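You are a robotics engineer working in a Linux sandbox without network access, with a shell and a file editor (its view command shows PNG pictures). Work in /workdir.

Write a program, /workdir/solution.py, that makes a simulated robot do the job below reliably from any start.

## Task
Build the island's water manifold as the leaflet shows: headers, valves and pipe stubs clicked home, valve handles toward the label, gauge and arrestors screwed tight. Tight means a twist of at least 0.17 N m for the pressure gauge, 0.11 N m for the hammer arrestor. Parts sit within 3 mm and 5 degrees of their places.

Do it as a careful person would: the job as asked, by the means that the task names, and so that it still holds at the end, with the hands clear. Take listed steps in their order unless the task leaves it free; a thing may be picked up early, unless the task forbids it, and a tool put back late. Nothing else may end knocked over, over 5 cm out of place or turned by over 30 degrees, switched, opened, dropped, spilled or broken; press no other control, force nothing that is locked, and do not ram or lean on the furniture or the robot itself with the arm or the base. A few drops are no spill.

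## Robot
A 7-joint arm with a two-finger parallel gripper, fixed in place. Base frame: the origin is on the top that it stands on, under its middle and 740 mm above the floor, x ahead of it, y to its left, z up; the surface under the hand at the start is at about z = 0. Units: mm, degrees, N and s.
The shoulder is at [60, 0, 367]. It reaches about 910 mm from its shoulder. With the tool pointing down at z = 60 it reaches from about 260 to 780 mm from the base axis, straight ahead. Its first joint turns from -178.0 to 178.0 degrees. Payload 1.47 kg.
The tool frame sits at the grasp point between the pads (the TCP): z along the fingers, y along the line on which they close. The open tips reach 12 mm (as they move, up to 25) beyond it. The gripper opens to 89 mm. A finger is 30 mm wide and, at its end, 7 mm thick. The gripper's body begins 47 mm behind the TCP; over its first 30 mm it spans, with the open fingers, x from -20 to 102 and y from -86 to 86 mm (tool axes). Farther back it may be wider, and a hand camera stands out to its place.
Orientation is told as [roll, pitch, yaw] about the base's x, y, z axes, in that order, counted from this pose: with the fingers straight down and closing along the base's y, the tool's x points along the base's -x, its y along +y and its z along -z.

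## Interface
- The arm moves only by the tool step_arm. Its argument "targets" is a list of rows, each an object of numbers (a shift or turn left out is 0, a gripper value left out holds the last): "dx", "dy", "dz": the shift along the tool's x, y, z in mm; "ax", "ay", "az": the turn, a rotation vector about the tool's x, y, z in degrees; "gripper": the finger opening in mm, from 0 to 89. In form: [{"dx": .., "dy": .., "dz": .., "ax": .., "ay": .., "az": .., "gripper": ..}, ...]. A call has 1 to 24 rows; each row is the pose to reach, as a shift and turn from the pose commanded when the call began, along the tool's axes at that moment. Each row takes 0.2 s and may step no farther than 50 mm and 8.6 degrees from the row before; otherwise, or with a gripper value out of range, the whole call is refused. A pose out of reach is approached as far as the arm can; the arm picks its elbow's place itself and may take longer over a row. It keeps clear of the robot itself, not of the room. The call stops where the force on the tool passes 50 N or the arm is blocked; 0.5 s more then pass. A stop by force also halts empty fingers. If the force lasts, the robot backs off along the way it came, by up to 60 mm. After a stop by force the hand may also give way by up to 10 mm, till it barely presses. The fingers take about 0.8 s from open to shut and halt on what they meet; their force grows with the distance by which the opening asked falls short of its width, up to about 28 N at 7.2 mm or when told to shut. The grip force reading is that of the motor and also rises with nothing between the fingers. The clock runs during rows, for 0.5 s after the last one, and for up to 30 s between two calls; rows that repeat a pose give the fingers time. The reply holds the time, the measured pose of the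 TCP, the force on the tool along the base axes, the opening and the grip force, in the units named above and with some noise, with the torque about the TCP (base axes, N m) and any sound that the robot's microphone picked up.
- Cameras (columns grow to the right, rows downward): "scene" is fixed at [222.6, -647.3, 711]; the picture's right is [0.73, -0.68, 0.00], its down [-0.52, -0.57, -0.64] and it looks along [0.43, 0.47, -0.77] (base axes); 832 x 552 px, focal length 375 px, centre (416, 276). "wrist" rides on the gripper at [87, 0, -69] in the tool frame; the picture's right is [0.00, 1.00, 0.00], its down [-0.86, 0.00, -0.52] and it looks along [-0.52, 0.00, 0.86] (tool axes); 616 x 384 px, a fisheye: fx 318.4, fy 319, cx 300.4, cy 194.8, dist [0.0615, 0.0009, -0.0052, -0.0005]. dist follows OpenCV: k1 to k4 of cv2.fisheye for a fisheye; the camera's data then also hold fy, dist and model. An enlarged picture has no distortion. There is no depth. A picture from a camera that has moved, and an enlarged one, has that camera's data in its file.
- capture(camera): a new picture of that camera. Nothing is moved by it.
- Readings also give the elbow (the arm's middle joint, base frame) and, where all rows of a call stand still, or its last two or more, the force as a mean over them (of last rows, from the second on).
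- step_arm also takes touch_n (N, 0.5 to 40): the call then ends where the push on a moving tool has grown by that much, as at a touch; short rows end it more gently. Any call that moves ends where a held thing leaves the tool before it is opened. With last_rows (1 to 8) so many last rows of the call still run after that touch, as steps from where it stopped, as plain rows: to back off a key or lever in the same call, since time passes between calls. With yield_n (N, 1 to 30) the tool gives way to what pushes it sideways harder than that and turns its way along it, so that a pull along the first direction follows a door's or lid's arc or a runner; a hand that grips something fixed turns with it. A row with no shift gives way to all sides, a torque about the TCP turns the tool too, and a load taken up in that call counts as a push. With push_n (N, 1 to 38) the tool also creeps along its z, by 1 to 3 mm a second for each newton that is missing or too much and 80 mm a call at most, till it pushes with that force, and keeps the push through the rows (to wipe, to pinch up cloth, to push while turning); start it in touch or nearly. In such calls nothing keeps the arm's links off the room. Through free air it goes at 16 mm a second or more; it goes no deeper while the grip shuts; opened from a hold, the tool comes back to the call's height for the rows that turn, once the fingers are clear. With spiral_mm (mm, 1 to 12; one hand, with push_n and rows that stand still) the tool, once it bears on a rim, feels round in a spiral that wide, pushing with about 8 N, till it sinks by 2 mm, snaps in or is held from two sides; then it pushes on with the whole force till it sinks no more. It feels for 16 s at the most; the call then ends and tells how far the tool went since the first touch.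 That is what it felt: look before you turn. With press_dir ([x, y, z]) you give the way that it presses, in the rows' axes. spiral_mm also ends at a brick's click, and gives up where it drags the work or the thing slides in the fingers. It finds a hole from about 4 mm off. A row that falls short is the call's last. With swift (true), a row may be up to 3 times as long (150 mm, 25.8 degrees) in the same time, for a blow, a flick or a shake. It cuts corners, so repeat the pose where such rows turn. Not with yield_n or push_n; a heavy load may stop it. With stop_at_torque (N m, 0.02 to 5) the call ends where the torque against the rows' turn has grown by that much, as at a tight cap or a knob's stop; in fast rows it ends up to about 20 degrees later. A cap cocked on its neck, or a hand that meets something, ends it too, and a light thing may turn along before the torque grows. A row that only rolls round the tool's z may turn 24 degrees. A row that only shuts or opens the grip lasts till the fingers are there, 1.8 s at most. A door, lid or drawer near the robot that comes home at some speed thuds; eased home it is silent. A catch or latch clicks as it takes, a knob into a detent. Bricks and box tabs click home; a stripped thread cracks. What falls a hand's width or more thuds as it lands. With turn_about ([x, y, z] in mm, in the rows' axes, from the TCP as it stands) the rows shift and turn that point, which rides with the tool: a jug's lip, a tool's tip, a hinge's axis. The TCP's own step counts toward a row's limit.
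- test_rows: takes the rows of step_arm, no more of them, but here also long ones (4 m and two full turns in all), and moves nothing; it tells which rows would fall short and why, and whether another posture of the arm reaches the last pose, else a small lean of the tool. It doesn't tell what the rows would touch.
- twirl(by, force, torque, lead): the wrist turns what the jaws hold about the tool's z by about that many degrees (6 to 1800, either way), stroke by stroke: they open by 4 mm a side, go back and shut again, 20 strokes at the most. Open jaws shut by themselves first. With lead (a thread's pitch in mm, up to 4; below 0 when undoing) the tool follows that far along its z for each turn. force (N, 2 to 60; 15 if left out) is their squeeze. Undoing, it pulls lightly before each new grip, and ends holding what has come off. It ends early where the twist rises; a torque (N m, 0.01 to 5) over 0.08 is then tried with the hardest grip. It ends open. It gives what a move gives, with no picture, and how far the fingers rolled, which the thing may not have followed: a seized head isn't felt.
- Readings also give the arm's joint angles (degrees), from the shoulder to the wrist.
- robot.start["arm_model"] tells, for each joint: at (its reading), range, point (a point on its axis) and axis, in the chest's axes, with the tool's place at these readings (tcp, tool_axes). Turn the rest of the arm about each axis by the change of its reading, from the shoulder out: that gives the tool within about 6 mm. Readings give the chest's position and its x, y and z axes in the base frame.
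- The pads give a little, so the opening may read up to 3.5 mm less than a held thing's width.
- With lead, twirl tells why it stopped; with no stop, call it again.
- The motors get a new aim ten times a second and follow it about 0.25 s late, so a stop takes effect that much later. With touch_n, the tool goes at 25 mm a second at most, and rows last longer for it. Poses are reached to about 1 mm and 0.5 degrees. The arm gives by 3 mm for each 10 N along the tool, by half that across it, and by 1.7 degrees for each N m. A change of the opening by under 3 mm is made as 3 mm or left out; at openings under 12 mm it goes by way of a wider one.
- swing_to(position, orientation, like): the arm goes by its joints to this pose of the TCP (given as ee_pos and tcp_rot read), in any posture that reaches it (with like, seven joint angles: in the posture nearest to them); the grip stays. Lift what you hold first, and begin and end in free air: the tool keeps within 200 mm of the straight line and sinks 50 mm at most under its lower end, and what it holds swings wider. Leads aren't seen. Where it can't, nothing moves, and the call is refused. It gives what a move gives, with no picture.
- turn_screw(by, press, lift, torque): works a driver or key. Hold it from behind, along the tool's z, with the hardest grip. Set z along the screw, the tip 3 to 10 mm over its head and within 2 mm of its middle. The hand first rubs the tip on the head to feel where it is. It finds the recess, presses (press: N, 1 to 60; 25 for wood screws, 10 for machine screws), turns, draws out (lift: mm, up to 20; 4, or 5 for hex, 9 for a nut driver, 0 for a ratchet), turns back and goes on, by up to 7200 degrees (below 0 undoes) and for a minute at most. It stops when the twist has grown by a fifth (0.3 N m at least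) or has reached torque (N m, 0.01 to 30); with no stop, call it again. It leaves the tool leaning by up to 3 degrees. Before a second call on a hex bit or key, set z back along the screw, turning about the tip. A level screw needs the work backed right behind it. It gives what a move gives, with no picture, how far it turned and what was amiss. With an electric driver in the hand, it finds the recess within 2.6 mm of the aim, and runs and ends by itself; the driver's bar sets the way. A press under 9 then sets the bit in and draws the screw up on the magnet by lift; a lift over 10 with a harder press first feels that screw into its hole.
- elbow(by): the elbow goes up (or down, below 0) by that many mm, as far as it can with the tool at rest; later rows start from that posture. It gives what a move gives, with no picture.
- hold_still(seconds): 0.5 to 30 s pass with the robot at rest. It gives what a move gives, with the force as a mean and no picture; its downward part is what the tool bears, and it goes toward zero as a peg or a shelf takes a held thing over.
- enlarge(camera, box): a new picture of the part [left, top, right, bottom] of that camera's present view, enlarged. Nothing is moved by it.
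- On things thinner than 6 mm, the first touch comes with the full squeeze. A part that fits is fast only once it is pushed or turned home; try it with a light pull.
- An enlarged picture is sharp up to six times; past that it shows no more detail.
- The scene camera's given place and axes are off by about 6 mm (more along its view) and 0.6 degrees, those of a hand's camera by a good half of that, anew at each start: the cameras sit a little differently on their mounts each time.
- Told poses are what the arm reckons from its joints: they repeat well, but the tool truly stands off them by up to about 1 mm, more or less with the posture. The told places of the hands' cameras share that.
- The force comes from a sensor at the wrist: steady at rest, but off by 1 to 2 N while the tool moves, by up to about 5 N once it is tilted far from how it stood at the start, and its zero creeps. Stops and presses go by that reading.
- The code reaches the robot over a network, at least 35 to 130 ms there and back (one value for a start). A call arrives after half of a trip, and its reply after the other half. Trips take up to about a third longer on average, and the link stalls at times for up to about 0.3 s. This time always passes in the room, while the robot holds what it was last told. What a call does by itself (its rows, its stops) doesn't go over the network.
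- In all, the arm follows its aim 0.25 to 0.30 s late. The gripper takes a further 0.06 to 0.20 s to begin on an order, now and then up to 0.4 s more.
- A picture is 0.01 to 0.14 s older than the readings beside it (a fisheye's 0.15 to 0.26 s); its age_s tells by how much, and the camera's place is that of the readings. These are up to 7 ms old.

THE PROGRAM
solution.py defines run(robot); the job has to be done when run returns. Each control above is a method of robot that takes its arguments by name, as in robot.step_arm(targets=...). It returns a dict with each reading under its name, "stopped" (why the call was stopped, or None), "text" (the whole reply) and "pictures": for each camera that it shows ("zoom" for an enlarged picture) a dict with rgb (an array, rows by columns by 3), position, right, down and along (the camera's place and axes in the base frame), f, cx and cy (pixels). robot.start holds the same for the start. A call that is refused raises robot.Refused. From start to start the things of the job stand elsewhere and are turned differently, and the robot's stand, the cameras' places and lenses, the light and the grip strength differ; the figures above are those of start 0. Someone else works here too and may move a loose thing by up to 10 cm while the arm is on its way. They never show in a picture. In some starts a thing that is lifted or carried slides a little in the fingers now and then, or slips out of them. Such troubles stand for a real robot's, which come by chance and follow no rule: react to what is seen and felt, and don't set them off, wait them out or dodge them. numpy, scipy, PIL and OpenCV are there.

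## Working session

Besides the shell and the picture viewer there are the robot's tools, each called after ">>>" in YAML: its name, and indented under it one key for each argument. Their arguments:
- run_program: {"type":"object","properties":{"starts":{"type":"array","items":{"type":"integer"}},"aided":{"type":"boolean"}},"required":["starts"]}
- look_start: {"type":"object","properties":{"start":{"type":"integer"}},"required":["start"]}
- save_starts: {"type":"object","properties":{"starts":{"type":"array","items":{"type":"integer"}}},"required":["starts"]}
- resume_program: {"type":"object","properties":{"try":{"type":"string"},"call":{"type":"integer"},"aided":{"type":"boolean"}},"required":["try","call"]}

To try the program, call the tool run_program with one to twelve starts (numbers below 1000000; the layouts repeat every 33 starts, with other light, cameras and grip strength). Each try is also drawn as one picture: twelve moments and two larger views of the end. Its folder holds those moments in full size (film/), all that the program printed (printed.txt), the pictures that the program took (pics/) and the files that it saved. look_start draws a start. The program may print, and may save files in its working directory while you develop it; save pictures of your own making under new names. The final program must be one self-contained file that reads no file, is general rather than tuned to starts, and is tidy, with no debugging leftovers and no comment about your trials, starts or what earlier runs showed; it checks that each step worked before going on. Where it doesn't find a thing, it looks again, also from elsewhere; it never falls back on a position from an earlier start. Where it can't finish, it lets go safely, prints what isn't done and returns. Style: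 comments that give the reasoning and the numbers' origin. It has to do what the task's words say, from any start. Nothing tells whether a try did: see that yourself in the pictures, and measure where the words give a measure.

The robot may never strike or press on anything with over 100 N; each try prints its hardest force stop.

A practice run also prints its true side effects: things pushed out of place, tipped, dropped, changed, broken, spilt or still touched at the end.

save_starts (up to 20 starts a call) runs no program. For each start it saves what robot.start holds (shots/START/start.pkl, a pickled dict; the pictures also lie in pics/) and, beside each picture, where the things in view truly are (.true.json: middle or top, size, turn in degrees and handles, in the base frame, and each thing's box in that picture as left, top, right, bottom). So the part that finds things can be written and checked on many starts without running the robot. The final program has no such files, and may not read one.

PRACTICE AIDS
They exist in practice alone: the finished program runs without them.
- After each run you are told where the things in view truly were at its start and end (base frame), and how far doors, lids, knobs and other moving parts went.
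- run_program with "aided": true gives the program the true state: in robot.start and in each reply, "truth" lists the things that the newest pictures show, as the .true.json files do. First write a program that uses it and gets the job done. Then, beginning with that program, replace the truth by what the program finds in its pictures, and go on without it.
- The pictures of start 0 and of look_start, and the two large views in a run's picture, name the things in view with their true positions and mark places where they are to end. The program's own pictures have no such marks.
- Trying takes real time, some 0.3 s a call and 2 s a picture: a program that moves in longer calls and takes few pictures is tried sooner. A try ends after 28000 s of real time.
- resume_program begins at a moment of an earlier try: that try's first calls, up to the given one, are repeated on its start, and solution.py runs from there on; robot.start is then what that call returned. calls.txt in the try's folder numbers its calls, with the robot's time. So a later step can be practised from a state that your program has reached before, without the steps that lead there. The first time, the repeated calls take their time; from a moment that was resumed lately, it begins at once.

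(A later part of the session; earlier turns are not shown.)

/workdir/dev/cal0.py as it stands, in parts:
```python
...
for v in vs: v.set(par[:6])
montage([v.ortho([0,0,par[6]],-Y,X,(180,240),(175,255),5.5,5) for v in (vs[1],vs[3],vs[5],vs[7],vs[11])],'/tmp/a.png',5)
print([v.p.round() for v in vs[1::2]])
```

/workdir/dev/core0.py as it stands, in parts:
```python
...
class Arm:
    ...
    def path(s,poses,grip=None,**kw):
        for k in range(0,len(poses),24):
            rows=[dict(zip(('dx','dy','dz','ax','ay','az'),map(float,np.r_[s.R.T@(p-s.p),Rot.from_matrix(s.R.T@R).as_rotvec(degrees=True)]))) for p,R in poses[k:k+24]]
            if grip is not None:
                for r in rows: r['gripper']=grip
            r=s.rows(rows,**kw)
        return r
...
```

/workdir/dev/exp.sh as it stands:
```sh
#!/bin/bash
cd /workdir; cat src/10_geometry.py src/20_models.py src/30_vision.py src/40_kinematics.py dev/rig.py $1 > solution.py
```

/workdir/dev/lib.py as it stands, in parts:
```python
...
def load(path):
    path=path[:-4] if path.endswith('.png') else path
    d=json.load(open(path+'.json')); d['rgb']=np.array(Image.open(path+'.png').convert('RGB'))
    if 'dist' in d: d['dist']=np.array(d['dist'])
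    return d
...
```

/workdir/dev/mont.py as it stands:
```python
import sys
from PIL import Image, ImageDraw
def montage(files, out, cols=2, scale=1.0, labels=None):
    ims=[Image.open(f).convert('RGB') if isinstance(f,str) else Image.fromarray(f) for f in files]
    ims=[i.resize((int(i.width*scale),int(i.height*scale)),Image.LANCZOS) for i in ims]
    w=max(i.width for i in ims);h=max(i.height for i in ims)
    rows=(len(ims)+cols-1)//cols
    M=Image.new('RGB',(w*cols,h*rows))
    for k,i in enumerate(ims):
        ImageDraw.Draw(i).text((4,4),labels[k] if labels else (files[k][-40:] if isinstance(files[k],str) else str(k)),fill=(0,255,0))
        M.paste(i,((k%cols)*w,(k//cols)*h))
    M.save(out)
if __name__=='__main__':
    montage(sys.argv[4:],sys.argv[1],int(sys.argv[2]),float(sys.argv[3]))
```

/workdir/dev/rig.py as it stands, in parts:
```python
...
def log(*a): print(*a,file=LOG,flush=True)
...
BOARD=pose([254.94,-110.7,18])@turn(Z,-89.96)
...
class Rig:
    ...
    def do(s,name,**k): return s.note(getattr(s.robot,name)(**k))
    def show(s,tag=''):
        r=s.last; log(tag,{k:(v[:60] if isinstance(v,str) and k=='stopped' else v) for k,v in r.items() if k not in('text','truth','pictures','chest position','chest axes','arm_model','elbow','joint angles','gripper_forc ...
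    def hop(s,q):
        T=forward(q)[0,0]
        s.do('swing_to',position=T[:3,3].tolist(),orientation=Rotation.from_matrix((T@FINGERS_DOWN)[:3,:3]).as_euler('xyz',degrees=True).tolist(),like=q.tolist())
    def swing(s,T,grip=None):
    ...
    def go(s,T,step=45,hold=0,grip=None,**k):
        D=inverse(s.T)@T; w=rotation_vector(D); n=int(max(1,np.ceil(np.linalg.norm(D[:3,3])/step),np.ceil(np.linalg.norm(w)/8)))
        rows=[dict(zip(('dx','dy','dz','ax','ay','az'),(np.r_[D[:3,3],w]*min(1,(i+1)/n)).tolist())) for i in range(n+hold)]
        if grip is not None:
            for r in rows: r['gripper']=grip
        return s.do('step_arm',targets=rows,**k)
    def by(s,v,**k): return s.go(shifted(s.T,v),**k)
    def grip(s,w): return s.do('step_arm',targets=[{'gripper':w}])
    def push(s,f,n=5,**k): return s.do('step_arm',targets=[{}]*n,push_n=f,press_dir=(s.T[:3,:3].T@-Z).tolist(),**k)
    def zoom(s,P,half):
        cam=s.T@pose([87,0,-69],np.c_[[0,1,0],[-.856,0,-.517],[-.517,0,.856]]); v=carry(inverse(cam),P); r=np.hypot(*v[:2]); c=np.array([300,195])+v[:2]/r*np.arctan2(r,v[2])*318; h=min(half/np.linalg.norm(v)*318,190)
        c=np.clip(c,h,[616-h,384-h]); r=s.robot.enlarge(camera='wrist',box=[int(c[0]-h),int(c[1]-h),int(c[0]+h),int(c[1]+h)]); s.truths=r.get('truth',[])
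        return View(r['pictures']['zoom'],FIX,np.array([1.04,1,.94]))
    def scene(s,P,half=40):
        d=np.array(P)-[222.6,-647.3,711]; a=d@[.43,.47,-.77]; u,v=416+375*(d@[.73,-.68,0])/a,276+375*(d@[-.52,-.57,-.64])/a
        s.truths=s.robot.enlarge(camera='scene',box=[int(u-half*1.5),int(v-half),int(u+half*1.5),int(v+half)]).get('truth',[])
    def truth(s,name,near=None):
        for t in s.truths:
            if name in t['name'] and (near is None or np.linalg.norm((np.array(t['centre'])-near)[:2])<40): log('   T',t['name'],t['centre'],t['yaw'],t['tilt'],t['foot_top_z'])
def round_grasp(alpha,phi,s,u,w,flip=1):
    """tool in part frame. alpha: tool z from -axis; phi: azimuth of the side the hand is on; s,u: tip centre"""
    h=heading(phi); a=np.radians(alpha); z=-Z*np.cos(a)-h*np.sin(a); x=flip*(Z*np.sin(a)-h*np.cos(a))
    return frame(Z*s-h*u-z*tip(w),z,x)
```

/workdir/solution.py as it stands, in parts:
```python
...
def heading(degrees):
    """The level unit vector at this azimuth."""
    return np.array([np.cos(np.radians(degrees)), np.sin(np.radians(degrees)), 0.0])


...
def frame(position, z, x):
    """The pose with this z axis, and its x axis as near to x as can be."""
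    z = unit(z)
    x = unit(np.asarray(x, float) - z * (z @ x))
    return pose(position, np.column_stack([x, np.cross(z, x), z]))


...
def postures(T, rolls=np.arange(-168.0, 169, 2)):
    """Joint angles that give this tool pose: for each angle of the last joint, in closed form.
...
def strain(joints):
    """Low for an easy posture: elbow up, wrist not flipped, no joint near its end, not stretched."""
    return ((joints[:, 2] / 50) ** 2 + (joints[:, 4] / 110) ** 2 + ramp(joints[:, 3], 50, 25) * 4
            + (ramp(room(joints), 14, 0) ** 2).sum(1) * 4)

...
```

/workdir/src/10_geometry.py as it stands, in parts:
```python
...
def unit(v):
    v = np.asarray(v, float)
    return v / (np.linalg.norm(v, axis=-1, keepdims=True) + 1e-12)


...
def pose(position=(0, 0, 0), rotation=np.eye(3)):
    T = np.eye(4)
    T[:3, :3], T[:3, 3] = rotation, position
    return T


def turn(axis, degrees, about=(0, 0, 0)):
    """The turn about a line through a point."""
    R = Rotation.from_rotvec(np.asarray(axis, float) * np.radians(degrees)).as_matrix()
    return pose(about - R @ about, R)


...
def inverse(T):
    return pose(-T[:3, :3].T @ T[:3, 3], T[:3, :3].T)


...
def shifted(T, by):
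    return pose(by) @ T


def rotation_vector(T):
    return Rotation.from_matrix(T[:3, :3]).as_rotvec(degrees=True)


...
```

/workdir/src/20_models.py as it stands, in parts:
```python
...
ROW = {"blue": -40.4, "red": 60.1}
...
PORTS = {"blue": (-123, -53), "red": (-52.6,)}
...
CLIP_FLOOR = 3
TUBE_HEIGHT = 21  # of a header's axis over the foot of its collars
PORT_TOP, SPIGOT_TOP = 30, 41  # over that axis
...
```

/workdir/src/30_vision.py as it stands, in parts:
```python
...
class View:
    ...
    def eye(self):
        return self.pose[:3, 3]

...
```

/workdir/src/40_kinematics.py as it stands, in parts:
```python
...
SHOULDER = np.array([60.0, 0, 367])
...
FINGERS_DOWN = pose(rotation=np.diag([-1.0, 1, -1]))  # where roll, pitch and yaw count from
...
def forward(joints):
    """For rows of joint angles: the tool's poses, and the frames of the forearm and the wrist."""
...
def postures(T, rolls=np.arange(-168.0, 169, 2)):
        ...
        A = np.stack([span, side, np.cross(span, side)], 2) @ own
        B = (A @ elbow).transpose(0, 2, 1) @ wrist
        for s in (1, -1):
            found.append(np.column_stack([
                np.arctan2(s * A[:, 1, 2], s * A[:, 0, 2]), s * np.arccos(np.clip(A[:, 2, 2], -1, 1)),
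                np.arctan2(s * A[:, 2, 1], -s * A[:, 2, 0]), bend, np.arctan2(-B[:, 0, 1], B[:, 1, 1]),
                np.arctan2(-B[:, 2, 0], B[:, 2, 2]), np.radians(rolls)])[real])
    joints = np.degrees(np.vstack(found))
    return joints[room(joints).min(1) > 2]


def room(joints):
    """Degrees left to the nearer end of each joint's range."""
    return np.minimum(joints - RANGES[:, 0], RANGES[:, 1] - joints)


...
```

>>> run_program:
  starts: [0]
  aided: true

```text
start 0: the program ran to its end; ended at 243 s after 162 calls; force stops 0; side effects: none; picture: runs/010_start0/film.png
truly, at the start (base frame, mm): cold header middle [355.0, 150.0, 31.0], turned -2.0 degrees; hot header middle [281.0, 221.0, 31.0], turned -4.0 degrees; hammer arrestor middle [294.0, 121.0, 12.0], turned -80.0 degrees; hammer arrestor middle [464.0, 254.0, 13.0], turned -53.0 degrees; pressure gauge middle [353.0, 407.0, 26.0], turned -11.0 degrees; blue valve middle [415.0, -298.0, 13.0], turned 64.0 degrees; blue valve middle [280.0, -329.0, 13.0], turned -110.0 degrees; blue valve middle [412.0, -233.0, 13.0], turned 144.0 degrees; red valve middle [543.0, -411.0, 13.0], turned -157.0 degrees; red valve middle [396.0, -110.0, 13.0], turned -5.0 degrees; blue pipe stub middle [118.0, -429.0, 48.0], turned -102.0 degrees; blue pipe stub middle [216.0, -450.0, 48.0], turned -102.0 degrees; blue pipe stub middle [314.0, -471.0, 48.0], turned -102.0 degrees; red pipe stub middle [167.0, -439.0, 48.0], turned -102.0 degrees; red pipe stub middle [265.0, -460.0, 48.0], turned -102.0 degrees; gauge holder middle [310.0, 315.0, 12.0], turned -90.0 degrees
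truly, at the end (base frame, mm): cold header middle [355.0, 150.0, 31.0], turned -2.0 degrees; hot header middle [281.0, 221.0, 31.0], turned -4.0 degrees; hammer arrestor middle [294.0, 121.0, 12.0], turned -80.0 degrees; hammer arrestor middle [464.0, 254.0, 13.0], turned -53.0 degrees; pressure gauge middle [353.0, 407.0, 26.0], turned -11.0 degrees; blue valve middle [415.0, -298.0, 13.0], turned 64.0 degrees; blue valve middle [280.0, -329.0, 13.0], turned -110.0 degrees; blue valve middle [412.0, -233.0, 13.0], turned 144.0 degrees; red valve middle [543.0, -411.0, 13.0], turned -157.0 degrees; red valve middle [396.0, -110.0, 13.0], turned -5.0 degrees; blue pipe stub middle [118.0, -429.0, 48.0], turned -102.0 degrees; blue pipe stub middle [216.0, -450.0, 48.0], turned -102.0 degrees; blue pipe stub middle [314.0, -471.0, 48.0], turned -102.0 degrees; red pipe stub middle [167.0, -439.0, 48.0], turned -102.0 degrees; red pipe stub middle [265.0, -460.0, 48.0], turned -102.0 degrees; gauge holder middle [310.0, 315.0, 12.0], turned -90.0 degrees
```

```bash
cd /workdir; python3 - <<'E'
import sys; sys.path.insert(0,'/workdir/dev')
from lib import *
np.set_printoptions(precision=0,suppress=True,linewidth=200)
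D=pickle.load(open('runs/010_start0/hops.pkl','rb'))
print(len(D),sum(d[2] for d in D))
for q0,q,ok,got,t in D:
    F=forward(q0+np.linspace(0,1,30)[:,None]*(q-q0)); p=F[0,:,:3,3]; u=unit(p[-1]-p[0]); dev=np.linalg.norm(np.cross(p-p[0],u),axis=1).max(); sink=min(p[0,2],p[-1,2])-p[:,2].min()
    if not ok or abs(got-q).max()>8: print(int(ok),q0,q,'dev %.0f sink %.0f'%(dev,sink),got-q if ok else '')
E
```

```text
160 138
1 [  0. -20.  -0. 130.   0.  60.   0.] [  5. -67.  25. 134. -17.  89. -20.] dev 31 sink 0 [ 26.   9.  -7.  -2. -14.   9.  18.]
1 [ -42.  -11.  -44.  140. -102.  -56. -146.] [ -78.    1.    5.  102. -136.   -5. -107.] dev 56 sink 23 [ 12.   0. -13.  -0.   2.  -0.  -1.]
0 [ -63.    0.   -7.   89. -118.  -16.  -90.] [ -30.  -45.   26.  120.  -76.    1. -124.] dev 111 sink 0 
0 [-67. -36.  39. 108. -87. -27. -45.] [ -38.  -46.   25.  141. -117.  -25.  -84.] dev 12 sink 0 
0 [-67. -36.  39. 108. -87. -27. -45.] [-63. -70.  16. 100. -90.   3. -31.] dev 56 sink 0 
0 [ 23. -12. -29. 132. -94. 111. -91.] [  10.    1.  -18.  150. -111.  129.  -95.] dev 7 sink 0 
0 [  -7.  -11.   11.  103. -112.  136. -124.] [ -11.    8.   48.   92.  -90.  162. -166.] dev 15 sink 0 
1 [  -7.  -11.   11.  103. -112.  136. -124.] [   6.   -0.   -4.  119.  -96.  128. -132.] dev 16 sink 0 [-13.   1.  13.  -0.  -0.   0.   0.]
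0 [ -24.  -22.   25.  113. -111.   12. -163.] [ -21.  -46.   39.  124. -121.   11. -151.] dev 14 sink 0 
1 [ -23.  -30.  -56.  167. -118.  -75. -116.] [ -18.  -53.  -78.  163. -121.  -58. -134.] dev 6 sink 0 [-17.  29.  14.   3.  13. -26. -14.]
1 [-66.  10.  16.  85. -42. -25. -76.] [-46.  -1. -18. 118.   3. -51. -65.] dev 12 sink 0 [-23.   0.  22.   0.  -1.   0.   1.]
1 [-42. -15.  -3.  74. -57. -11. -38.] [-68.   4.   8. 105. -39. -41. -75.] dev 51 sink 0 [ 11.  -0. -11.  -0.  -0.  -0.   1.]
0 [ -7. -51.  12. 144.  17. -31. -90.] [ -14.  -50.   52.  150.   -6.  -31. -110.] dev 45 sink 0 
0 [  1. -30.  59. 144. -29. -32. -89.] [  2. -52.  43. 134. -19. -26. -87.] dev 26 sink 0 
0 [ -7. -20.  57. 135. -51. -53. -69.] [-18. -43.  44. 131. -33. -32. -93.] dev 31 sink 0 
1 [ -7. -20.  57. 135. -51. -53. -69.] [  12.    5.   23.   86.  -76.  -72. -100.] dev 41 sink 0 [-8.  0.  9. -0. -1.  1. -0.]
0 [ -34.  -22.   -4.   85. -101.  -26. -116.] [ -30.  -58.  -51.  133. -148.  -70. -120.] dev 72 sink 0 
0 [ -34.  -22.   -4.   85. -101.  -26. -116.] [ -28.  -56.   20.  105.  -74.  -54. -159.] dev 56 sink 0 
1 [ -48.  -13.   21.  120. -113.   16. -125.] [-43. -54.  12. 138. -79.  18. -80.] dev 16 sink 0 [ 56.  27. -12. -12. 160. -85. 194.]
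0 [ 41.  20.  -2.  86. 152. -26.  69.] [-12. -48.  48. 155. 138. -71. 131.] dev 24 sink 0 
1 [ 41.  20.  -2.  86. 152. -26.  69.] [ 22.  -3.  12.  72. 148. -26.  91.] dev 31 sink 0 [ 14.   0. -14.  -1.  -0.  -1.  -1.]
1 [-33.  19.  58. 117.  90. -60.  79.] [-19.   7.  60. 101. 140. -11.  23.] dev 51 sink 12 [-2.  0.  3.  1. -8. -1.  8.]
0 [-35. -39.  12. 134. 135. -48.  43.] [-28. -49.  -1. 139. 118. -36.  57.] dev 1 sink 0 
0 [-35. -39.  12. 134. 135. -48.  43.] [-71. -74.  54.  87. 164. -23.  63.] dev 134 sink 0 
0 [-35. -39.  12. 134. 135. -48.  43.] [-13. -54.  30. 134. 126. -64.  18.] dev 19 sink 0 
0 [-35. -39.  12. 134. 135. -48.  43.] [-46. -48.  13. 124. 121. -25.  24.] dev 15 sink 0 
0 [-35. -39.  12. 134. 135. -48.  43.] [-35. -53.  27. 139. 141. -51.  41.] dev 5 sink 0 
0 [-35. -39.  12. 134. 135. -48.  43.] [-37. -53.   8. 154. 150. -32.  64.] dev 2 sink 0 
0 [-42. -34.  37.  99. 158.   4.  81.] [-62. -53.  17.  81. 162. -16.  76.] dev 52 sink 0 
0 [-38. -17.  79.  91. 133.  15. 152.] [-42. -37.  74.  76. 113.  -7. 153.] dev 16 sink 0 
1 [ 13. -32.  46. 100. 120.   2. 114.] [ -1. -55.  48. 138. 113.  15. 159.] dev 20 sink 0 [ 13.  12.  -7.  -5.  13. -13. -22.]
0 [ -7. -32.  46. 119. 128.  -3. 152.] [-28. -47.  30. 118. 119.   1. 151.] dev 28 sink 0 
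1 [ 31. -49. -27. 122.  98.  -6. 106.] [ 33. -62. -40. 100. 109.  15.  81.] dev 29 sink 0 [-30.  21.  -3.   4.  11.  27.  17.]
0 [-34. -37. -12.  98.  56.   7. 146.] [-26. -51.   0. 121.  74.  -4. 144.] dev 8 sink 0 
1 [ 18.  23. -62. 115.  14.   1.  59.] [ 28.   1. -73. 133.  -6. -13.  52.] dev 15 sink 0 [-12.  -0.  13.  -0.   7.   0.  -6.]
1 [ 48. -17. -14. 120. -28. -56. -11.] [ 72.   2. -39.  90. -21. -21.  36.] dev 14 sink 0 [-9. -0.  9. -0.  0.  0. -1.]
```

```bash
cd /workdir; python3 - <<'E'
import sys; sys.path.insert(0,'/workdir/dev')
from lib import *
np.set_printoptions(precision=0,suppress=True,linewidth=200)
D=pickle.load(open('runs/010_start0/hops.pkl','rb'))
R=[]
for q0,q,ok,got,t in D:
    F=forward(q); R.append((F[1,0,0,3],int(ok),F[1,0,:3,3],forward(got)[1,0,:3,3] if ok else '',q))
for r in sorted(R,key=lambda r:r[0])[:42]: print(*r[1:])
dt=np.diff([d[4] for d in D]); dq=np.array([abs(d[3]-d[0]).max() for d in D[1:]]); print(np.polyfit(dq[dq>1],dt[dq>1],1)*100)
E
```

```text
1 [-193.    0.  524.] [-139. -100.  565.] [  5. -67.  25. 134. -17.  89. -20.]
1 [-172.   22.  552.] [-49.  19. 643.] [ -18.  -53.  -78.  163. -121.  -58. -134.]
0 [-161.   80.  550.]  [ -30.  -58.  -51.  133. -148.  -70. -120.]
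1 [-159.   42.  565.] [-115.   -4.  608.] [ -1. -55.  48. 138. 113.  15. 159.]
0 [-149.   27.  578.]  [  2. -52.  43. 134. -19. -26. -87.]
1 [-141.  -23.  585.] [-135.  -21.  591.] [  -8.  -45.  -71.  157.  -89.  -14. -164.]
0 [-138.   73.  577.]  [-13. -54.  30. 134. 126. -64.  18.]
1 [-134.   29.  591.] [-134.   36.  590.] [ -5. -51.  12. 144.  21. -31. -94.]
1 [-128.   19.  597.] [-136.   14.  590.] [ -20.  -43.  -63.  159. -126.  -70. -142.]
0 [-126.   90.  581.]  [ -14.  -50.   52.  150.   -6.  -31. -110.]
0 [-124.   78.  588.]  [-12. -48.  48. 155. 138. -71. 131.]
1 [-122. -161.  539.] [-103.  -46.  612.] [ 33. -62. -40. 100. 109.  15.  81.]
0 [-121.  118.  572.]  [ -28.  -56.   20.  105.  -74.  -54. -159.]
1 [-116.   32.  605.] [-117.   30.  605.] [ -18.  -46.  -27.  100.  -99.  -30. -130.]
0 [-113.   85.  593.]  [-26. -51.   0. 121.  74.  -4. 144.]
1 [-106.  -16.  613.] [-108.  -21.  612.] [  3. -44.  -8.  84. 130. -28. 118.]
0 [-104.   86.  600.]  [-28. -49.  -1. 139. 118. -36.  57.]
1 [-103.   34.  614.] [-104.   36.  613.] [ -4. -43.  24. 130.  95. -73.  98.]
0 [-98. 128. 584.]  [-37. -53.   8. 154. 150. -32.  64.]
0 [-97.  96. 601.]  [ -21.  -46.   39.  124. -121.   11. -151.]
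1 [-96. -43. 617.] [-96. -41. 617.] [ 22. -42.  21. 133. 120.   6. 108.]
0 [-94. 137. 581.]  [-35. -53.  27. 139. 141. -51.  41.]
0 [-91.  87. 608.]  [-18. -43.  44. 131. -33. -32. -93.]
0 [-91. 109. 599.]  [-28. -47.  30. 118. 119.   1. 151.]
1 [ -89. -125.  593.] [ -90. -119.  595.] [ 33. -50. -28. 122.  97.  -8. 106.]
1 [-84. 150. 580.] [-24. -20. 652.] [-43. -54.  12. 138. -79.  18. -80.]
1 [-82. -51. 624.] [-86. -53. 621.] [   4.  -36.  -52.  150. -116.  -64. -154.]
0 [-79. 106. 608.]  [ -30.  -45.   26.  120.  -76.    1. -124.]
1 [-76. -16. 631.] [-75. -19. 632.] [ 19. -35.  33. 125.   6. 111.  29.]
1 [-74.  88. 618.] [-77.  87. 616.] [ -38.  -42.  -13.  104. -113.  -15. -128.]
1 [-72. -15. 634.] [-72. -15. 634.] [ 14. -36.  20. 111. 126.   6. 124.]
1 [-70.  10. 635.] [-69.  10. 635.] [ 13. -32.  46. 100. 119.   2. 115.]
1 [-67.  42. 633.] [-66.  42. 633.] [  1. -31.  59. 144. -29. -32. -89.]
0 [-66. 126. 606.]  [ -38.  -46.   25.  141. -117.  -25.  -84.]
1 [-64.  63. 630.] [-64.  57. 632.] [-19. -37.  22. 133. 153. -46.  40.]
1 [-63.   8. 638.] [-68.   8. 636.] [ -24.  -29.  -55.  167. -118.  -76. -117.]
1 [-60.  67. 631.] [-58.  68. 631.] [-34. -37. -12.  98.  54.   7. 148.]
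1 [-58.  50. 636.] [-58.  52. 635.] [ -6. -32.  46. 119. 128.  -4. 152.]
0 [-58. 139. 602.]  [-46. -48.  13. 124. 121. -25.  24.]
1 [-57. -63. 633.] [-60. -66. 631.] [  11.  -32.  -48.  152.  -94.  -13. -139.]
1 [-51.  10. 643.] [-49.  13. 644.] [-16. -31. -23.  98.  18. -26. -86.]
1 [-50.  97. 626.] [-52.  92. 627.] [-37. -39.  13. 133. 136. -47.  42.]
[  2. 108.]
```

```bash
cd /workdir
python3 - <<'E'
import sys; sys.path.insert(0,'/workdir/dev')
from lib import *
np.set_printoptions(precision=0,suppress=True,linewidth=200)
for y in (0,60,100,140,180):
  for z in (50,100,150,200,250,300):
    Q=postures(frame([215,y,z],-Z,heading(180)),np.arange(-168,169,.5)); Q=Q[(Q[:,1]>-33)&(abs(Q[:,2])<120)]; s=strain(Q)
    o=[]
    for m in (abs(Q[:,4])<90,abs(Q[:,4])>=90):
        o.append(str(Q[m][s[m].argmin()])+' n%d'%m.sum() if m.any() else '-')
    print(y,z,*o,sep=' | ')
E
```

```text
0 | 50 | [  74.   85.  -67.  173.  -68.  -82. -100.] n126 | [ 31.  13.  -7. 168. 127.   2.  77.] n486
0 | 100 | [-76.  79.  85. 175.  86. -79.  99.] n8 | [  57.    5.  -64.  163. -163.  -16.  -24.] n640
0 | 150 | - | [ -49.  -14.   40.  163. -161.  -29.  -26.] n370
0 | 200 | [-130.  110.  120.  179.  -61.  110. -130.] n16 | [ 43. -24. -32. 161. 161. -42.  28.] n194
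0 | 250 | - | [ -44.  -33.   29.  157. -161.  -54.  -30.] n78
0 | 300 | - | [ -25.  -33.   15.  150. -171.  -62.  -16.] n18
60 | 50 | [-52.  85.  68. 171.  69. -82. 120.] n212 | [ -10.   13.    7.  168. -120.    2.  -63.] n514
60 | 100 | [ 97.  80. -85. 173. -87. -79. -76.] n8 | [-24.   6.  52. 161. 163. -16.  45.] n593
60 | 150 | - | [ 76. -12. -47. 161. 161. -29.  46.] n420
60 | 200 | [ 148.  106. -119.  177.   62.  107.  151.] n29 | [ 66. -22. -34. 159. 161. -41.  48.] n230
60 | 250 | - | [ -24.  -30.   31.  155. -161.  -53.   -8.] n98
60 | 300 | - | [ 59. -33. -24. 149. 165. -62.  46.] n52
100 | 50 | [-39.  85.  70. 167.  72. -81. 128.] n232 | [ 63.  13.  -7. 167. 108.   2. 128.] n541
100 | 100 | [108.  81. -85. 169. -87. -80. -62.] n14 | [  67.    8.  -41.  157. -162.  -17.    9.] n537
100 | 150 | [-97. 103.  98. 178. -82. 103. -98.] n21 | [ -58.  -33.   72.  163. -129.  -41.  -32.] n507
100 | 200 | [-88. 105. 116. 174. -66. 107. -94.] n44 | [ -17.  -19.   40.  155. -161.  -41.    7.] n292
100 | 250 | - | [ -15.  -26.   35.  151. -161.  -52.    6.] n120
100 | 300 | - | [ -17.  -32.   33.  146. -161.  -63.    3.] n82
140 | 50 | [ 58.  16. -35. 169. -79.  -9. -77.] n326 | [ 63.  14.   0. 166.  92.  -0. 151.] n506
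140 | 100 | [-31.  77.  86. 164.  89. -77. 133.] n98 | [ 15.  11.  33. 152. 161. -19.  66.] n471
140 | 150 | [-79. 102.  98. 173. -84. 103. -86.] n32 | [139. -33. -79. 158. 128. -42. 106.] n547
140 | 200 | [-72. 105. 113. 169. -70. 109. -82.] n42 | [102. -15. -52. 150. 162. -41.  66.] n383
140 | 250 | - | [ 95. -22. -42. 147. 161. -51.  68.] n196
140 | 300 | - | [ 95. -27. -38. 142. 161. -61.  70.] n107
180 | 50 | [ 41.  13.  -7. 168. -57.  -2. -88.] n250 | [  70.   24.  -35.  153. -118.  -15.  -24.] n389
180 | 100 | [  50.   -8.   -1.  175.   -0.   12. -130.] n239 | [ 27.  15.  28. 147. 161. -21.  72.] n381
180 | 150 | [  50.  -25.   -0.  175.   -0.   30. -130.] n153 | [-11.  10.  67. 146. 162. -31.  70.] n487
180 | 200 | [-59. 100. 111. 164. -72. 105. -74.] n37 | [ -44.  -33.   74.  148. -138.  -50.   -2.] n470
180 | 250 | - | [113. -18. -53. 141. 161. -51.  73.] n340
180 | 300 | - | [109. -23. -46. 137. 161. -61.  74.] n122
```

```bash
cd /workdir; sed -n 48,60p runs/009_start0/calls.txt | cut -c1-100; python3 - <<'E'
import re
s=open('src/40_kinematics.py').read()
s=s.replace("""    return joints[room(joints).min(1) > 2]
""","""    return joints[allowed(joints)]


def allowed(joints):
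    \"\"\"Within range, and not of the kinds that swing_to refuses: elbow far back, hand folded in.\"\"\"
    return ((room(joints).min(1) > 2) & (joints[:, 1] > -33) & (joints[:, 1] < 85)
            & (np.abs(joints[:, 2]) < 100) & (joints[:, 5] < 120))
""")
open('src/40_kinematics.py','w').write(s)
E
cat > /tmp/e1.py <<'E'
def run(robot):
    a=Rig(robot)
    T=pose([353.15,406.07,25.5]); G=round_grasp(0,0,0,0,50)
    a.swing(shifted(T@turn(Z,49+180)@G,[0,0,120]),75); a.go(T@turn(Z,49+180)@G,step=25,hold=2); a.grip(0); a.show('grip'); a.by([0,0,200])
    S=BOARD@pose([PORTS['blue'][0],ROW['blue'],CLIP_FLOOR+TUBE_HEIGHT+PORT_TOP+25.5])@turn(Z,270)
    a.swing(shifted(S@G,[0,0,100]))
    if np.linalg.norm(a.T[:2,3]-S[:2,3])>5: return
    a.go(shifted(S@G,[0,0,15]),hold=2); a.show('over'); log(a.q,(S@G)[:3,3]); a.zoom(S[:3,3],50); a.truth('gauge')
    a.by([0,0,-30],step=3,touch_n=4); a.show('touch'); a.push(8); a.show('push'); a.scene(S[:3,3],25); a.truth('pressure')
    a.do('hold_still',seconds=.5)
    for i in range(2):
        r=a.do('twirl',by=1800,force=15,torque=.25,lead=1.4); a.show('twirl'); log(a.q); a.scene(S[:3,3],25); a.truth('pressure')
    a.grip(75); a.by([0,0,100]); a.do('hold_still',seconds=.5)
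E
dev/exp.sh /tmp/e1.py
```

```text
48 72.3 s step_arm
49 73.9 s step_arm
50 75.5 s step_arm
51 77.2 s step_arm
52 78.6 s step_arm
53 78.6 s enlarge
54 80.3 s step_arm
55 82.6 s swing_to
56 84.2 s swing_to
57 87.1 s step_arm
58 89.0 s step_arm
59 90.7 s step_arm
60 92.4 s swing_to
```

>>> resume_program:
  try: "009_start0"
  call: 52
  aided: true

```text
start 0: the program ran to its end; ended at 94 s after 10 calls; force stops 0; side effects: water gauge is still touched; picture: runs/011_start0/film.png
truly, at the start (base frame, mm): cold header middle [355.0, 150.0, 31.0], turned -2.0 degrees; hot header middle [281.0, 221.0, 31.0], turned -4.0 degrees; hammer arrestor middle [294.0, 121.0, 12.0], turned -80.0 degrees; hammer arrestor middle [464.0, 254.0, 13.0], turned -53.0 degrees; pressure gauge middle [353.0, 407.0, 26.0], turned -11.0 degrees; blue valve middle [415.0, -298.0, 13.0], turned 64.0 degrees; blue valve middle [280.0, -329.0, 13.0], turned -110.0 degrees; blue valve middle [412.0, -233.0, 13.0], turned 144.0 degrees; red valve middle [543.0, -411.0, 13.0], turned -157.0 degrees; red valve middle [396.0, -110.0, 13.0], turned -5.0 degrees; blue pipe stub middle [118.0, -429.0, 48.0], turned -102.0 degrees; blue pipe stub middle [216.0, -450.0, 48.0], turned -102.0 degrees; blue pipe stub middle [314.0, -471.0, 48.0], turned -102.0 degrees; red pipe stub middle [167.0, -439.0, 48.0], turned -102.0 degrees; red pipe stub middle [265.0, -460.0, 48.0], turned -102.0 degrees; gauge holder middle [310.0, 315.0, 12.0], turned -90.0 degrees
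truly, at the end (base frame, mm): cold header middle [215.0, -104.0, 52.0], turned -90.0 degrees; hot header middle [315.0, -140.0, 52.0], turned -90.0 degrees; hammer arrestor middle [294.0, 121.0, 12.0], turned -80.0 degrees; hammer arrestor middle [464.0, 254.0, 13.0], turned -53.0 degrees; pressure gauge middle [538.0, 255.0, 345.0], turned -47.0 degrees; blue valve middle [415.0, -298.0, 13.0], turned 64.0 degrees; blue valve middle [280.0, -329.0, 13.0], turned -110.0 degrees; blue valve middle [412.0, -233.0, 13.0], turned 144.0 degrees; red valve middle [543.0, -411.0, 13.0], turned -157.0 degrees; red valve middle [396.0, -110.0, 13.0], turned -5.0 degrees; blue pipe stub middle [118.0, -429.0, 48.0], turned -102.0 degrees; blue pipe stub middle [216.0, -450.0, 48.0], turned -102.0 degrees; blue pipe stub middle [314.0, -471.0, 48.0], turned -102.0 degrees; red pipe stub middle [167.0, -439.0, 48.0], turned -102.0 degrees; red pipe stub middle [265.0, -460.0, 48.0], turned -102.0 degrees; gauge holder middle [310.0, 315.0, 12.0], turned -90.0 degrees
```

```bash
cd /workdir/runs; d=$(ls -d * | tail -1); echo $d; cut -c1-520 $d/log.txt; ls $d/pics | grep png | tr '\n' ' '
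```

```text
011_start0
swing [ 46.5  19.2   7.8 120.9  -4.   40.2   8. ] [-1.1  0.   1.1 -0.1 -0.3  0.2  0.1] [ 0.7 -0.6  0.4]
grip {'t': 89.1, 'ee_pos': [352.6, 406.4, 48.0], 'tcp_rot': [-0.1, 0.3, -131.0], 'force': [0.1, 0.4, 0.0], 'mean force': [0.01, 0.21, 0.21], 'torque': [-0.03, -0.04, 0.0], 'width': 50.0}
refused [ -2.5 -10.5  23.8 138.7 -77.6   1.3  75.6] [ -26.3  -21.4   30.7  149.5 -116.7  -24.1  111.3] it found no way there; nothing moved
refused [ -2.5 -10.5  23.8 138.7 -77.6   1.3  75.6] [ -49.6  -32.3   37.3  160.2 -154.7  -49.3  146. ] it found no way there; nothing moved
swing [ -49.6  -32.3   37.3  160.2 -154.7  -49.3  146. ] [ 47.1  21.8 -13.5 -21.5  77.1  50.6 -70.4] [306.5 237.5 138.5]ls: cannot access '011_start0/pics': No such file or directory
```

```bash
cd /workdir; python3 - <<'E'
import sys; sys.path.insert(0,'/workdir/dev')
from lib import *
np.set_printoptions(precision=0,suppress=True,linewidth=200)
D=pickle.load(open('runs/010_start0/hops.pkl','rb'))
D.append((np.array([ -2.5,-10.5,23.8,138.7,-77.6,1.3,75.6]),np.array([ -26.3,-21.4,30.7,149.5,-116.7,-24.1,111.3]),False,None,0))
D.append((np.array([0.7,-12.7,25.7,132.9,-46.3,11.9,41.6]),np.array([-41.7,-37.,39.7,149.4,-88.4,-29.2,74.3]),False,None,0))
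D.append((np.array([ 38.1,-29.6,-25.4,157.8,32.1,-2.2,8.3]),np.array([ 50.9,-50.1,-49.4,160.8,73.7,-38.9,-18.9]),False,None,0))
rows=[]
for q0,q,ok,got,t in D:
    F=forward(q)[:,0]; e=F[1,:3,3]; w=F[2,:3,3]; u=unit(w-SHOULDER); v=unit(np.cross(np.cross(u,e-SHOULDER),u)); ref=unit(Z-u*u[2]); sw=np.degrees(np.arctan2(np.cross(ref,v)@u,ref@v))
    good=ok and abs(got-q).max()<25
    rows.append(np.r_[good,sw,F[0,:3,3],w,e,q])
    if not good: print(q,'tcp',F[0,:3,3],'wrist',w,'elbow',e,'swivel %.0f'%sw,'from',forward(q0)[0,0,:3,3])
R=np.array(rows)
import matplotlib; matplotlib.use('Agg'); import matplotlib.pyplot as plt
f,ax=plt.subplots(2,3,figsize=(15,9)); names='good swivel tx ty tz wx wy wz ex ey ez j1 j2 j3 j4 j5 j6 j7'.split()
for a,(i,j) in zip(ax.flat,(('ex','ey'),('swivel','j2'),('j5','j6'),('tx','tz'),('j1','j2'),('j3','j2'))):
    a.scatter(R[:,names.index(i)],R[:,names.index(j)],c=np.where(R[:,0]>0,'g','r')); a.set_xlabel(i);a.set_ylabel(j)
plt.savefig('/tmp/a.png')
E
```

```text
[  5. -67.  25. 134. -17.  89. -20.] tcp [260.  60. 559.] wrist [ 67. 152. 704.] elbow [-193.    0.  524.] swivel -74 from [475.   0. 386.]
[ -30.  -45.   26.  120.  -76.    1. -124.] tcp [495. 130. 790.] wrist [243.  89. 747.] elbow [-79. 106. 608.] swivel -40 from [ 383. -534.  684.]
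[ -38.  -46.   25.  141. -117.  -25.  -84.] tcp [473.  64. 482.] wrist [267.  17. 631.] elbow [-66. 126. 606.] swivel -30 from [583.  61. 741.]
[-63. -70.  16. 100. -90.   3. -31.] tcp [ 257.  152. 1028.] wrist [ 90. 196. 836.] elbow [-42. 238. 513.] swivel -137 from [583.  61. 741.]
[  10.    1.  -18.  150. -111.  129.  -95.] tcp [ 342. -269.  525.] wrist [347. -45. 396.] elbow [117.  -7. 659.] swivel -0 from [ 357. -305.  550.]
[ -11.    8.   48.   92.  -90.  162. -166.] tcp [349. -16. 696.] wrist [425. 230. 684.] elbow [143.  24. 652.] swivel 8 from [ 296. -176.  823.]
[ -21.  -46.   39.  124. -121.   11. -151.] tcp [480. 250. 688.] wrist [229. 190. 694.] elbow [-97.  96. 601.] swivel -47 from [611.  65. 694.]
[ -18.  -53.  -78.  163. -121.  -58. -134.] tcp [ 255. -147.  488.] wrist [  25. -225.  398.] elbow [-172.   22.  552.] swivel 52 from [290. -35. 447.]
[ -14.  -50.   52.  150.   -6.  -31. -110.] tcp [383. 370. 594.] wrist [204. 198. 525.] elbow [-126.   90.  581.] swivel -46 from [395.  17. 827.]
[  2. -52.  43. 134. -19. -26. -87.] tcp [216. 457. 745.] wrist [124. 241. 638.] elbow [-149.   27.  578.] swivel -52 from [212. 528. 492.]
[-18. -43.  44. 131. -33. -32. -93.] tcp [368. 417. 710.] wrist [238. 207. 636.] elbow [-91.  87. 608.] swivel -41 from [187. 527. 552.]
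[ -30.  -58.  -51.  133. -148.  -70. -120.] tcp [ 166. -157.  545.] wrist [ -63. -250.  620.] elbow [-161.   80.  550.] swivel 63 from [ 467. -113.  943.]
[ -28.  -56.   20.  105.  -74.  -54. -159.] tcp [207. 366. 870.] wrist [110. 130. 836.] elbow [-121.  118.  572.] swivel -86 from [ 467. -113.  943.]
[-43. -54.  12. 138. -79.  18. -80.] tcp [ 404. -183.  710.] wrist [196. -32. 687.] elbow [-84. 150. 580.] swivel -25 from [ 588. -250.  552.]
[-12. -48.  48. 155. 138. -71. 131.] tcp [227. -83. 462.] wrist [206. 170. 510.] elbow [-124.   78.  588.] swivel -41 from [605. 342. 405.]
[-28. -49.  -1. 139. 118. -36.  57.] tcp [ 246. -310.  576.] wrist [196. -78. 677.] elbow [-104.   86.  600.] swivel 1 from [ 266. -264.  523.]
[-71. -74.  54.  87. 164. -23.  63.] tcp [453. 265. 803.] wrist [260. 397. 694.] elbow [ 13. 272. 478.] swivel -104 from [ 266. -264.  523.]
[-13. -54.  30. 134. 126. -64.  18.] tcp [268. -86. 633.] wrist [187. 155. 680.] elbow [-138.   73.  577.] swivel -49 from [ 266. -264.  523.]
[-46. -48.  13. 124. 121. -25.  24.] tcp [ 282. -279.  728.] wrist [211. -32. 750.] elbow [-58. 139. 602.] swivel -27 from [ 266. -264.  523.]
[-35. -53.  27. 139. 141. -51.  41.] tcp [ 268. -168.  537.] wrist [241.  61. 654.] elbow [-94. 137. 581.] swivel -41 from [ 266. -264.  523.]
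[-37. -53.   8. 154. 150. -32.  64.] tcp [ 250. -230.  408.] wrist [200. -57. 593.] elbow [-98. 128. 584.] swivel -12 from [ 266. -264.  523.]
[-62. -53.  17.  81. 162. -16.  76.] tcp [ 232.  -21. 1040.] wrist [103. 160. 909.] elbow [-22. 189. 582.] swivel -126 from [537.  67. 849.]
[-42. -37.  74.  76. 113.  -7. 153.] tcp [372. 464. 900.] wrist [151. 389. 790.] elbow [-29. 146. 611.] swivel -57 from [476. 487. 748.]
[-28. -47.  30. 118. 119.   1. 151.] tcp [467.  65. 802.] wrist [225. 137. 751.] elbow [-91. 109. 599.] swivel -50 from [467. 320. 627.]
[ 33. -62. -40. 100. 109.  15.  81.] tcp [ 296. -361.  928.] wrist [  94. -289.  784.] elbow [-122. -161.  539.] swivel 94 from [ 482. -160.  741.]
[-26. -51.   0. 121.  74.  -4. 144.] tcp [ 309. -219.  889.] wrist [153. -43. 782.] elbow [-113.   85.  593.] swivel -1 from [ 227. -320. 1000.]
[ -26.  -21.   31.  150. -117.  -24.  111.] tcp [416. 155. 284.] wrist [324.  36. 494.] elbow [ 14.  53. 656.] swivel -12 from [521. 250. 359.]
[-42. -37.  40. 149. -88. -29.  74.] tcp [479. 152. 385.] wrist [303.  35. 533.] elbow [-25. 121. 625.] swivel -28 from [548. 262. 430.]
[ 51. -50. -49. 161.  74. -39. -19.] tcp [ 451. -143.  340.] wrist [266. -34. 483.] elbow [ -37. -183.  581.] swivel 42 from [511.  77. 374.]Traceback (most recent call last):
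  File "<stdin>", line 15, in <module>
ModuleNotFoundError: No module named 'matplotlib'
```

```bash
cd /workdir; cat > /tmp/e2.py <<'E'
def run(robot):
    a=Rig(robot); home=a.q.copy(); log(home)
    goal=np.array([ -26.3,-21.4,30.7,149.5,-116.7,-24.1,111.3])
    def t(q,tag,like=True):
        try:
            if like: a.hop(q)
            else:
                T=forward(q)[0,0]; a.do('swing_to',position=T[:3,3].tolist(),orientation=Rotation.from_matrix((T@FINGERS_DOWN)[:3,:3]).as_euler('xyz',degrees=True).tolist())
            log('ok  ',tag,q,a.q-q,a.T[:3,3])
        except robot.Refused as e: log('NO  ',tag,q,forward(q)[0,0,:3,3]); return
        try: a.hop(home)
        except robot.Refused: log('no way home')
    for f in (1,1,.25,.5,.75,.9): t(home+(goal-home)*f,f)
    t(goal,'nolike',False)
    for j in range(7):
        for s in (-20,20): t(goal+s*np.eye(7)[j],(j+1,s))
    D=inverse(a.T)@forward(goal)[0,0]
    log(robot.test_rows(targets=[dict(zip(('dx','dy','dz','ax','ay','az'),np.r_[D[:3,3],rotation_vector(D)].tolist()))])['text'])
    a.go(forward(goal)[0,0]); log(a.q)
    t(goal,'from there')
E
dev/exp.sh /tmp/e2.py; tail -3 runs/011_start0/calls.txt
```

```text
58 90.7 s step_arm
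59 92.3 s swing_to
60 93.9 s swing_to
```

>>> resume_program:
  try: "011_start0"
  call: 60
  aided: true

```text
start 0: the program ran to its end; ended at 108 s after 28 calls; force stops 0; side effects: water gauge is still touched; picture: runs/012_start0/film.png
truly, at the start (base frame, mm): cold header middle [355.0, 150.0, 31.0], turned -2.0 degrees; hot header middle [281.0, 221.0, 31.0], turned -4.0 degrees; hammer arrestor middle [294.0, 121.0, 12.0], turned -80.0 degrees; hammer arrestor middle [464.0, 254.0, 13.0], turned -53.0 degrees; pressure gauge middle [353.0, 407.0, 26.0], turned -11.0 degrees; blue valve middle [415.0, -298.0, 13.0], turned 64.0 degrees; blue valve middle [280.0, -329.0, 13.0], turned -110.0 degrees; blue valve middle [412.0, -233.0, 13.0], turned 144.0 degrees; red valve middle [543.0, -411.0, 13.0], turned -157.0 degrees; red valve middle [396.0, -110.0, 13.0], turned -5.0 degrees; blue pipe stub middle [118.0, -429.0, 48.0], turned -102.0 degrees; blue pipe stub middle [216.0, -450.0, 48.0], turned -102.0 degrees; blue pipe stub middle [314.0, -471.0, 48.0], turned -102.0 degrees; red pipe stub middle [167.0, -439.0, 48.0], turned -102.0 degrees; red pipe stub middle [265.0, -460.0, 48.0], turned -102.0 degrees; gauge holder middle [310.0, 315.0, 12.0], turned -90.0 degrees
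truly, at the end (base frame, mm): cold header middle [215.0, -104.0, 52.0], turned -90.0 degrees; hot header middle [315.0, -140.0, 52.0], turned -90.0 degrees; hammer arrestor middle [294.0, 121.0, 12.0], turned -80.0 degrees; hammer arrestor middle [464.0, 254.0, 13.0], turned -53.0 degrees; pressure gauge middle [429.0, 160.0, 266.0], turned -44.0 degrees; blue valve middle [415.0, -298.0, 13.0], turned 64.0 degrees; blue valve middle [280.0, -329.0, 13.0], turned -110.0 degrees; blue valve middle [412.0, -233.0, 13.0], turned 144.0 degrees; red valve middle [543.0, -411.0, 13.0], turned -157.0 degrees; red valve middle [396.0, -110.0, 13.0], turned -5.0 degrees; blue pipe stub middle [118.0, -429.0, 48.0], turned -102.0 degrees; blue pipe stub middle [216.0, -450.0, 48.0], turned -102.0 degrees; blue pipe stub middle [314.0, -471.0, 48.0], turned -102.0 degrees; red pipe stub middle [167.0, -439.0, 48.0], turned -102.0 degrees; red pipe stub middle [265.0, -460.0, 48.0], turned -102.0 degrees; gauge holder middle [310.0, 315.0, 12.0], turned -90.0 degrees
```

```bash
cd /workdir/runs; d=$(ls -d * | tail -1); echo $d; cut -c1-520 $d/log.txt
```

```text
012_start0
[ -2.5 -10.5  23.8 138.7 -77.6   1.3  75.6]
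NO   1 [ -26.3  -21.4   30.7  149.5 -116.7  -24.1  111.3] [415.9 155.4 283.6]
NO   1 [ -26.3  -21.4   30.7  149.5 -116.7  -24.1  111.3] [415.9 155.4 283.6]
ok   0.25 [ -8.4 -13.2  25.5 141.4 -87.4  -5.1  84.5] [ 2.4  0.3 -2.2 -0.3 -1.6  0.7  1.4] [504.4 231.8 348.8]
ok   0.5 [-14.4 -15.9  27.2 144.1 -97.2 -11.4  93.4] [ 0.4 -0.1 -0.4  0.   0.1  0.  -0. ] [481.3 210.3 332.3]
NO   0.75 [ -20.4  -18.7   29.   146.8 -106.9  -17.8  102.4] [451.8 185.4 308.9]
NO   0.9 [ -23.9  -20.3   30.   148.4 -112.8  -21.6  107.7] [431.1 168.  293.9]
ok   nolike [ -26.3  -21.4   30.7  149.5 -116.7  -24.1  111.3] [ 67.4  -9.4 -60.6  16.4  60.5  31.4 -68.6] [415.9 155.2 283.8]
NO   (1, -20) [ -46.3  -21.4   30.7  149.5 -116.7  -24.1  111.3] [447.6  24.3 283.6]
NO   (1, 20) [  -6.3  -21.4   30.7  149.5 -116.7  -24.1  111.3] [341.3 267.8 283.6]
NO   (2, -20) [ -26.3  -41.4   30.7  149.5 -116.7  -24.1  111.3] [428.  149.5 374.2]
NO   (2, 20) [ -26.3   -1.4   30.7  149.5 -116.7  -24.1  111.3] [376.9 174.8 203. ]
NO   (3, -20) [ -26.3  -21.4   10.7  149.5 -116.7  -24.1  111.3] [451.9  40.4 316.2]
NO   (3, 20) [ -26.3  -21.4   50.7  149.5 -116.7  -24.1  111.3] [343.7 248.4 242.1]
NO   (4, -20) [ -26.3  -21.4   30.7  129.5 -116.7  -24.1  111.3] [509.8 189.6 441. ]
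NO   (4, 20) [ -26.3  -21.4   30.7  169.5 -116.7  -24.1  111.3] [272.7 126.9 167.8]
NO   (5, -20) [ -26.3  -21.4   30.7  149.5 -136.7  -24.1  111.3] [386.9 112.7 255. ]
NO   (5, 20) [-26.3 -21.4  30.7 149.5 -96.7 -24.1 111.3] [451.8 181.8 322.5]
NO   (6, -20) [ -26.3  -21.4   30.7  149.5 -116.7  -44.1  111.3] [344.1 206.5 300.5]
ok   (6, 20) [ -26.3  -21.4   30.7  149.5 -116.7   -4.1  111.3] [ 3.   0.1 -3.3  1.3  5.1  1.  -6.1] [476.3  89.7 292. ]
NO   (7, -20) [ -26.3  -21.4   30.7  149.5 -116.7  -24.1   91.3] [415.9 155.4 283.6]
NO   (7, 20) [ -26.3  -21.4   30.7  149.5 -116.7  -24.1  131.3] [415.9 155.4 283.6]
every row is in reach
[ 33.2 -29.9 -20.  167.8 -42.1   4.4  32.4]
NO   from there [ -26.3  -21.4   30.7  149.5 -116.7  -24.1  111.3] [415.9 155.4 283.6]
```

```bash
cd /workdir; cat > /tmp/e2.py <<'E'
def run(robot):
    a=Rig(robot)
    def t(q):
        try: a.hop(q); return '%4d'%abs(a.q-q).max()
        except robot.Refused as e: return '   .'
    if a.last['width']>80:
        t(np.array([30,-20,-5,135,-40,40,-40.]));t(np.array([ -2.5,-10.5,23.8,138.7,-77.6,1.3,75.6]))
        log(t(np.array([ -26.3,-21.4,30.7,149.5,-116.7,-24.1,111.3])))
    for j7 in (100,):
      for k,j6 in enumerate((20,0,-20,-40,-60)):
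        r={}
        for j5 in list(range(-160,161,40))[::1 if k%2==0 else -1]: r[j5]=t(np.array([0,-15,5,110,j5,j6,j7],float))
        log(j7,'%4d'%j6,*[r[j] for j in sorted(r)])
E
dev/exp.sh /tmp/e2.py
```

```text
(no output)
```

>>> resume_program:
  try: "011_start0"
  call: 60
  aided: true

```text
start 0: the program ran to its end; ended at 165 s after 45 calls; force stops 0; side effects: water gauge is still touched; picture: runs/013_start0/film.png
truly, at the start (base frame, mm): cold header middle [355.0, 150.0, 31.0], turned -2.0 degrees; hot header middle [281.0, 221.0, 31.0], turned -4.0 degrees; hammer arrestor middle [294.0, 121.0, 12.0], turned -80.0 degrees; hammer arrestor middle [464.0, 254.0, 13.0], turned -53.0 degrees; pressure gauge middle [353.0, 407.0, 26.0], turned -11.0 degrees; blue valve middle [415.0, -298.0, 13.0], turned 64.0 degrees; blue valve middle [280.0, -329.0, 13.0], turned -110.0 degrees; blue valve middle [412.0, -233.0, 13.0], turned 144.0 degrees; red valve middle [543.0, -411.0, 13.0], turned -157.0 degrees; red valve middle [396.0, -110.0, 13.0], turned -5.0 degrees; blue pipe stub middle [118.0, -429.0, 48.0], turned -102.0 degrees; blue pipe stub middle [216.0, -450.0, 48.0], turned -102.0 degrees; blue pipe stub middle [314.0, -471.0, 48.0], turned -102.0 degrees; red pipe stub middle [167.0, -439.0, 48.0], turned -102.0 degrees; red pipe stub middle [265.0, -460.0, 48.0], turned -102.0 degrees; gauge holder middle [310.0, 315.0, 12.0], turned -90.0 degrees
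truly, at the end (base frame, mm): cold header middle [215.0, -104.0, 52.0], turned -90.0 degrees; hot header middle [315.0, -140.0, 52.0], turned -90.0 degrees; hammer arrestor middle [294.0, 121.0, 12.0], turned -80.0 degrees; hammer arrestor middle [464.0, 254.0, 13.0], turned -53.0 degrees; pressure gauge middle [436.0, -58.0, 452.0], turned 36.0 degrees; blue valve middle [415.0, -298.0, 13.0], turned 64.0 degrees; blue valve middle [280.0, -329.0, 13.0], turned -110.0 degrees; blue valve middle [412.0, -233.0, 13.0], turned 144.0 degrees; red valve middle [543.0, -411.0, 13.0], turned -157.0 degrees; red valve middle [396.0, -110.0, 13.0], turned -5.0 degrees; blue pipe stub middle [118.0, -429.0, 48.0], turned -102.0 degrees; blue pipe stub middle [216.0, -450.0, 48.0], turned -102.0 degrees; blue pipe stub middle [314.0, -471.0, 48.0], turned -102.0 degrees; red pipe stub middle [167.0, -439.0, 48.0], turned -102.0 degrees; red pipe stub middle [265.0, -460.0, 48.0], turned -102.0 degrees; manifold leaflet middle [564.0, -126.0, 133.0], turned -90.0 degrees
```

>>> resume_program:
  try: "011_start0"
  call: 55
  aided: true

```text
start 0: the program ran to its end; ended at 158 s after 45 calls; force stops 0; side effects: none; picture: runs/014_start0/film.png
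truly, at the start (base frame, mm): cold header middle [355.0, 150.0, 31.0], turned -2.0 degrees; hot header middle [281.0, 221.0, 31.0], turned -4.0 degrees; hammer arrestor middle [294.0, 121.0, 12.0], turned -80.0 degrees; hammer arrestor middle [464.0, 254.0, 13.0], turned -53.0 degrees; pressure gauge middle [353.0, 407.0, 26.0], turned -11.0 degrees; blue valve middle [415.0, -298.0, 13.0], turned 64.0 degrees; blue valve middle [280.0, -329.0, 13.0], turned -110.0 degrees; blue valve middle [412.0, -233.0, 13.0], turned 144.0 degrees; red valve middle [543.0, -411.0, 13.0], turned -157.0 degrees; red valve middle [396.0, -110.0, 13.0], turned -5.0 degrees; blue pipe stub middle [118.0, -429.0, 48.0], turned -102.0 degrees; blue pipe stub middle [216.0, -450.0, 48.0], turned -102.0 degrees; blue pipe stub middle [314.0, -471.0, 48.0], turned -102.0 degrees; red pipe stub middle [167.0, -439.0, 48.0], turned -102.0 degrees; red pipe stub middle [265.0, -460.0, 48.0], turned -102.0 degrees; gauge holder middle [310.0, 315.0, 12.0], turned -90.0 degrees
truly, at the end (base frame, mm): cold header middle [215.0, -104.0, 52.0], turned -90.0 degrees; hot header middle [315.0, -140.0, 52.0], turned -90.0 degrees; hammer arrestor middle [294.0, 121.0, 12.0], turned -80.0 degrees; hammer arrestor middle [464.0, 254.0, 13.0], turned -53.0 degrees; pressure gauge middle [353.0, 407.0, 26.0], turned -11.0 degrees; blue valve middle [415.0, -298.0, 13.0], turned 64.0 degrees; blue valve middle [280.0, -329.0, 13.0], turned -110.0 degrees; blue valve middle [412.0, -233.0, 13.0], turned 144.0 degrees; red valve middle [543.0, -411.0, 13.0], turned -157.0 degrees; red valve middle [396.0, -110.0, 13.0], turned -5.0 degrees; blue pipe stub middle [118.0, -429.0, 48.0], turned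 -102.0 degrees; blue pipe stub middle [216.0, -450.0, 48.0], turned -102.0 degrees; blue pipe stub middle [314.0, -471.0, 48.0], turned -102.0 degrees; red pipe stub middle [167.0, -439.0, 48.0], turned -102.0 degrees; red pipe stub middle [265.0, -460.0, 48.0], turned -102.0 degrees; manifold leaflet middle [564.0, -126.0, 133.0], turned -90.0 degrees
```

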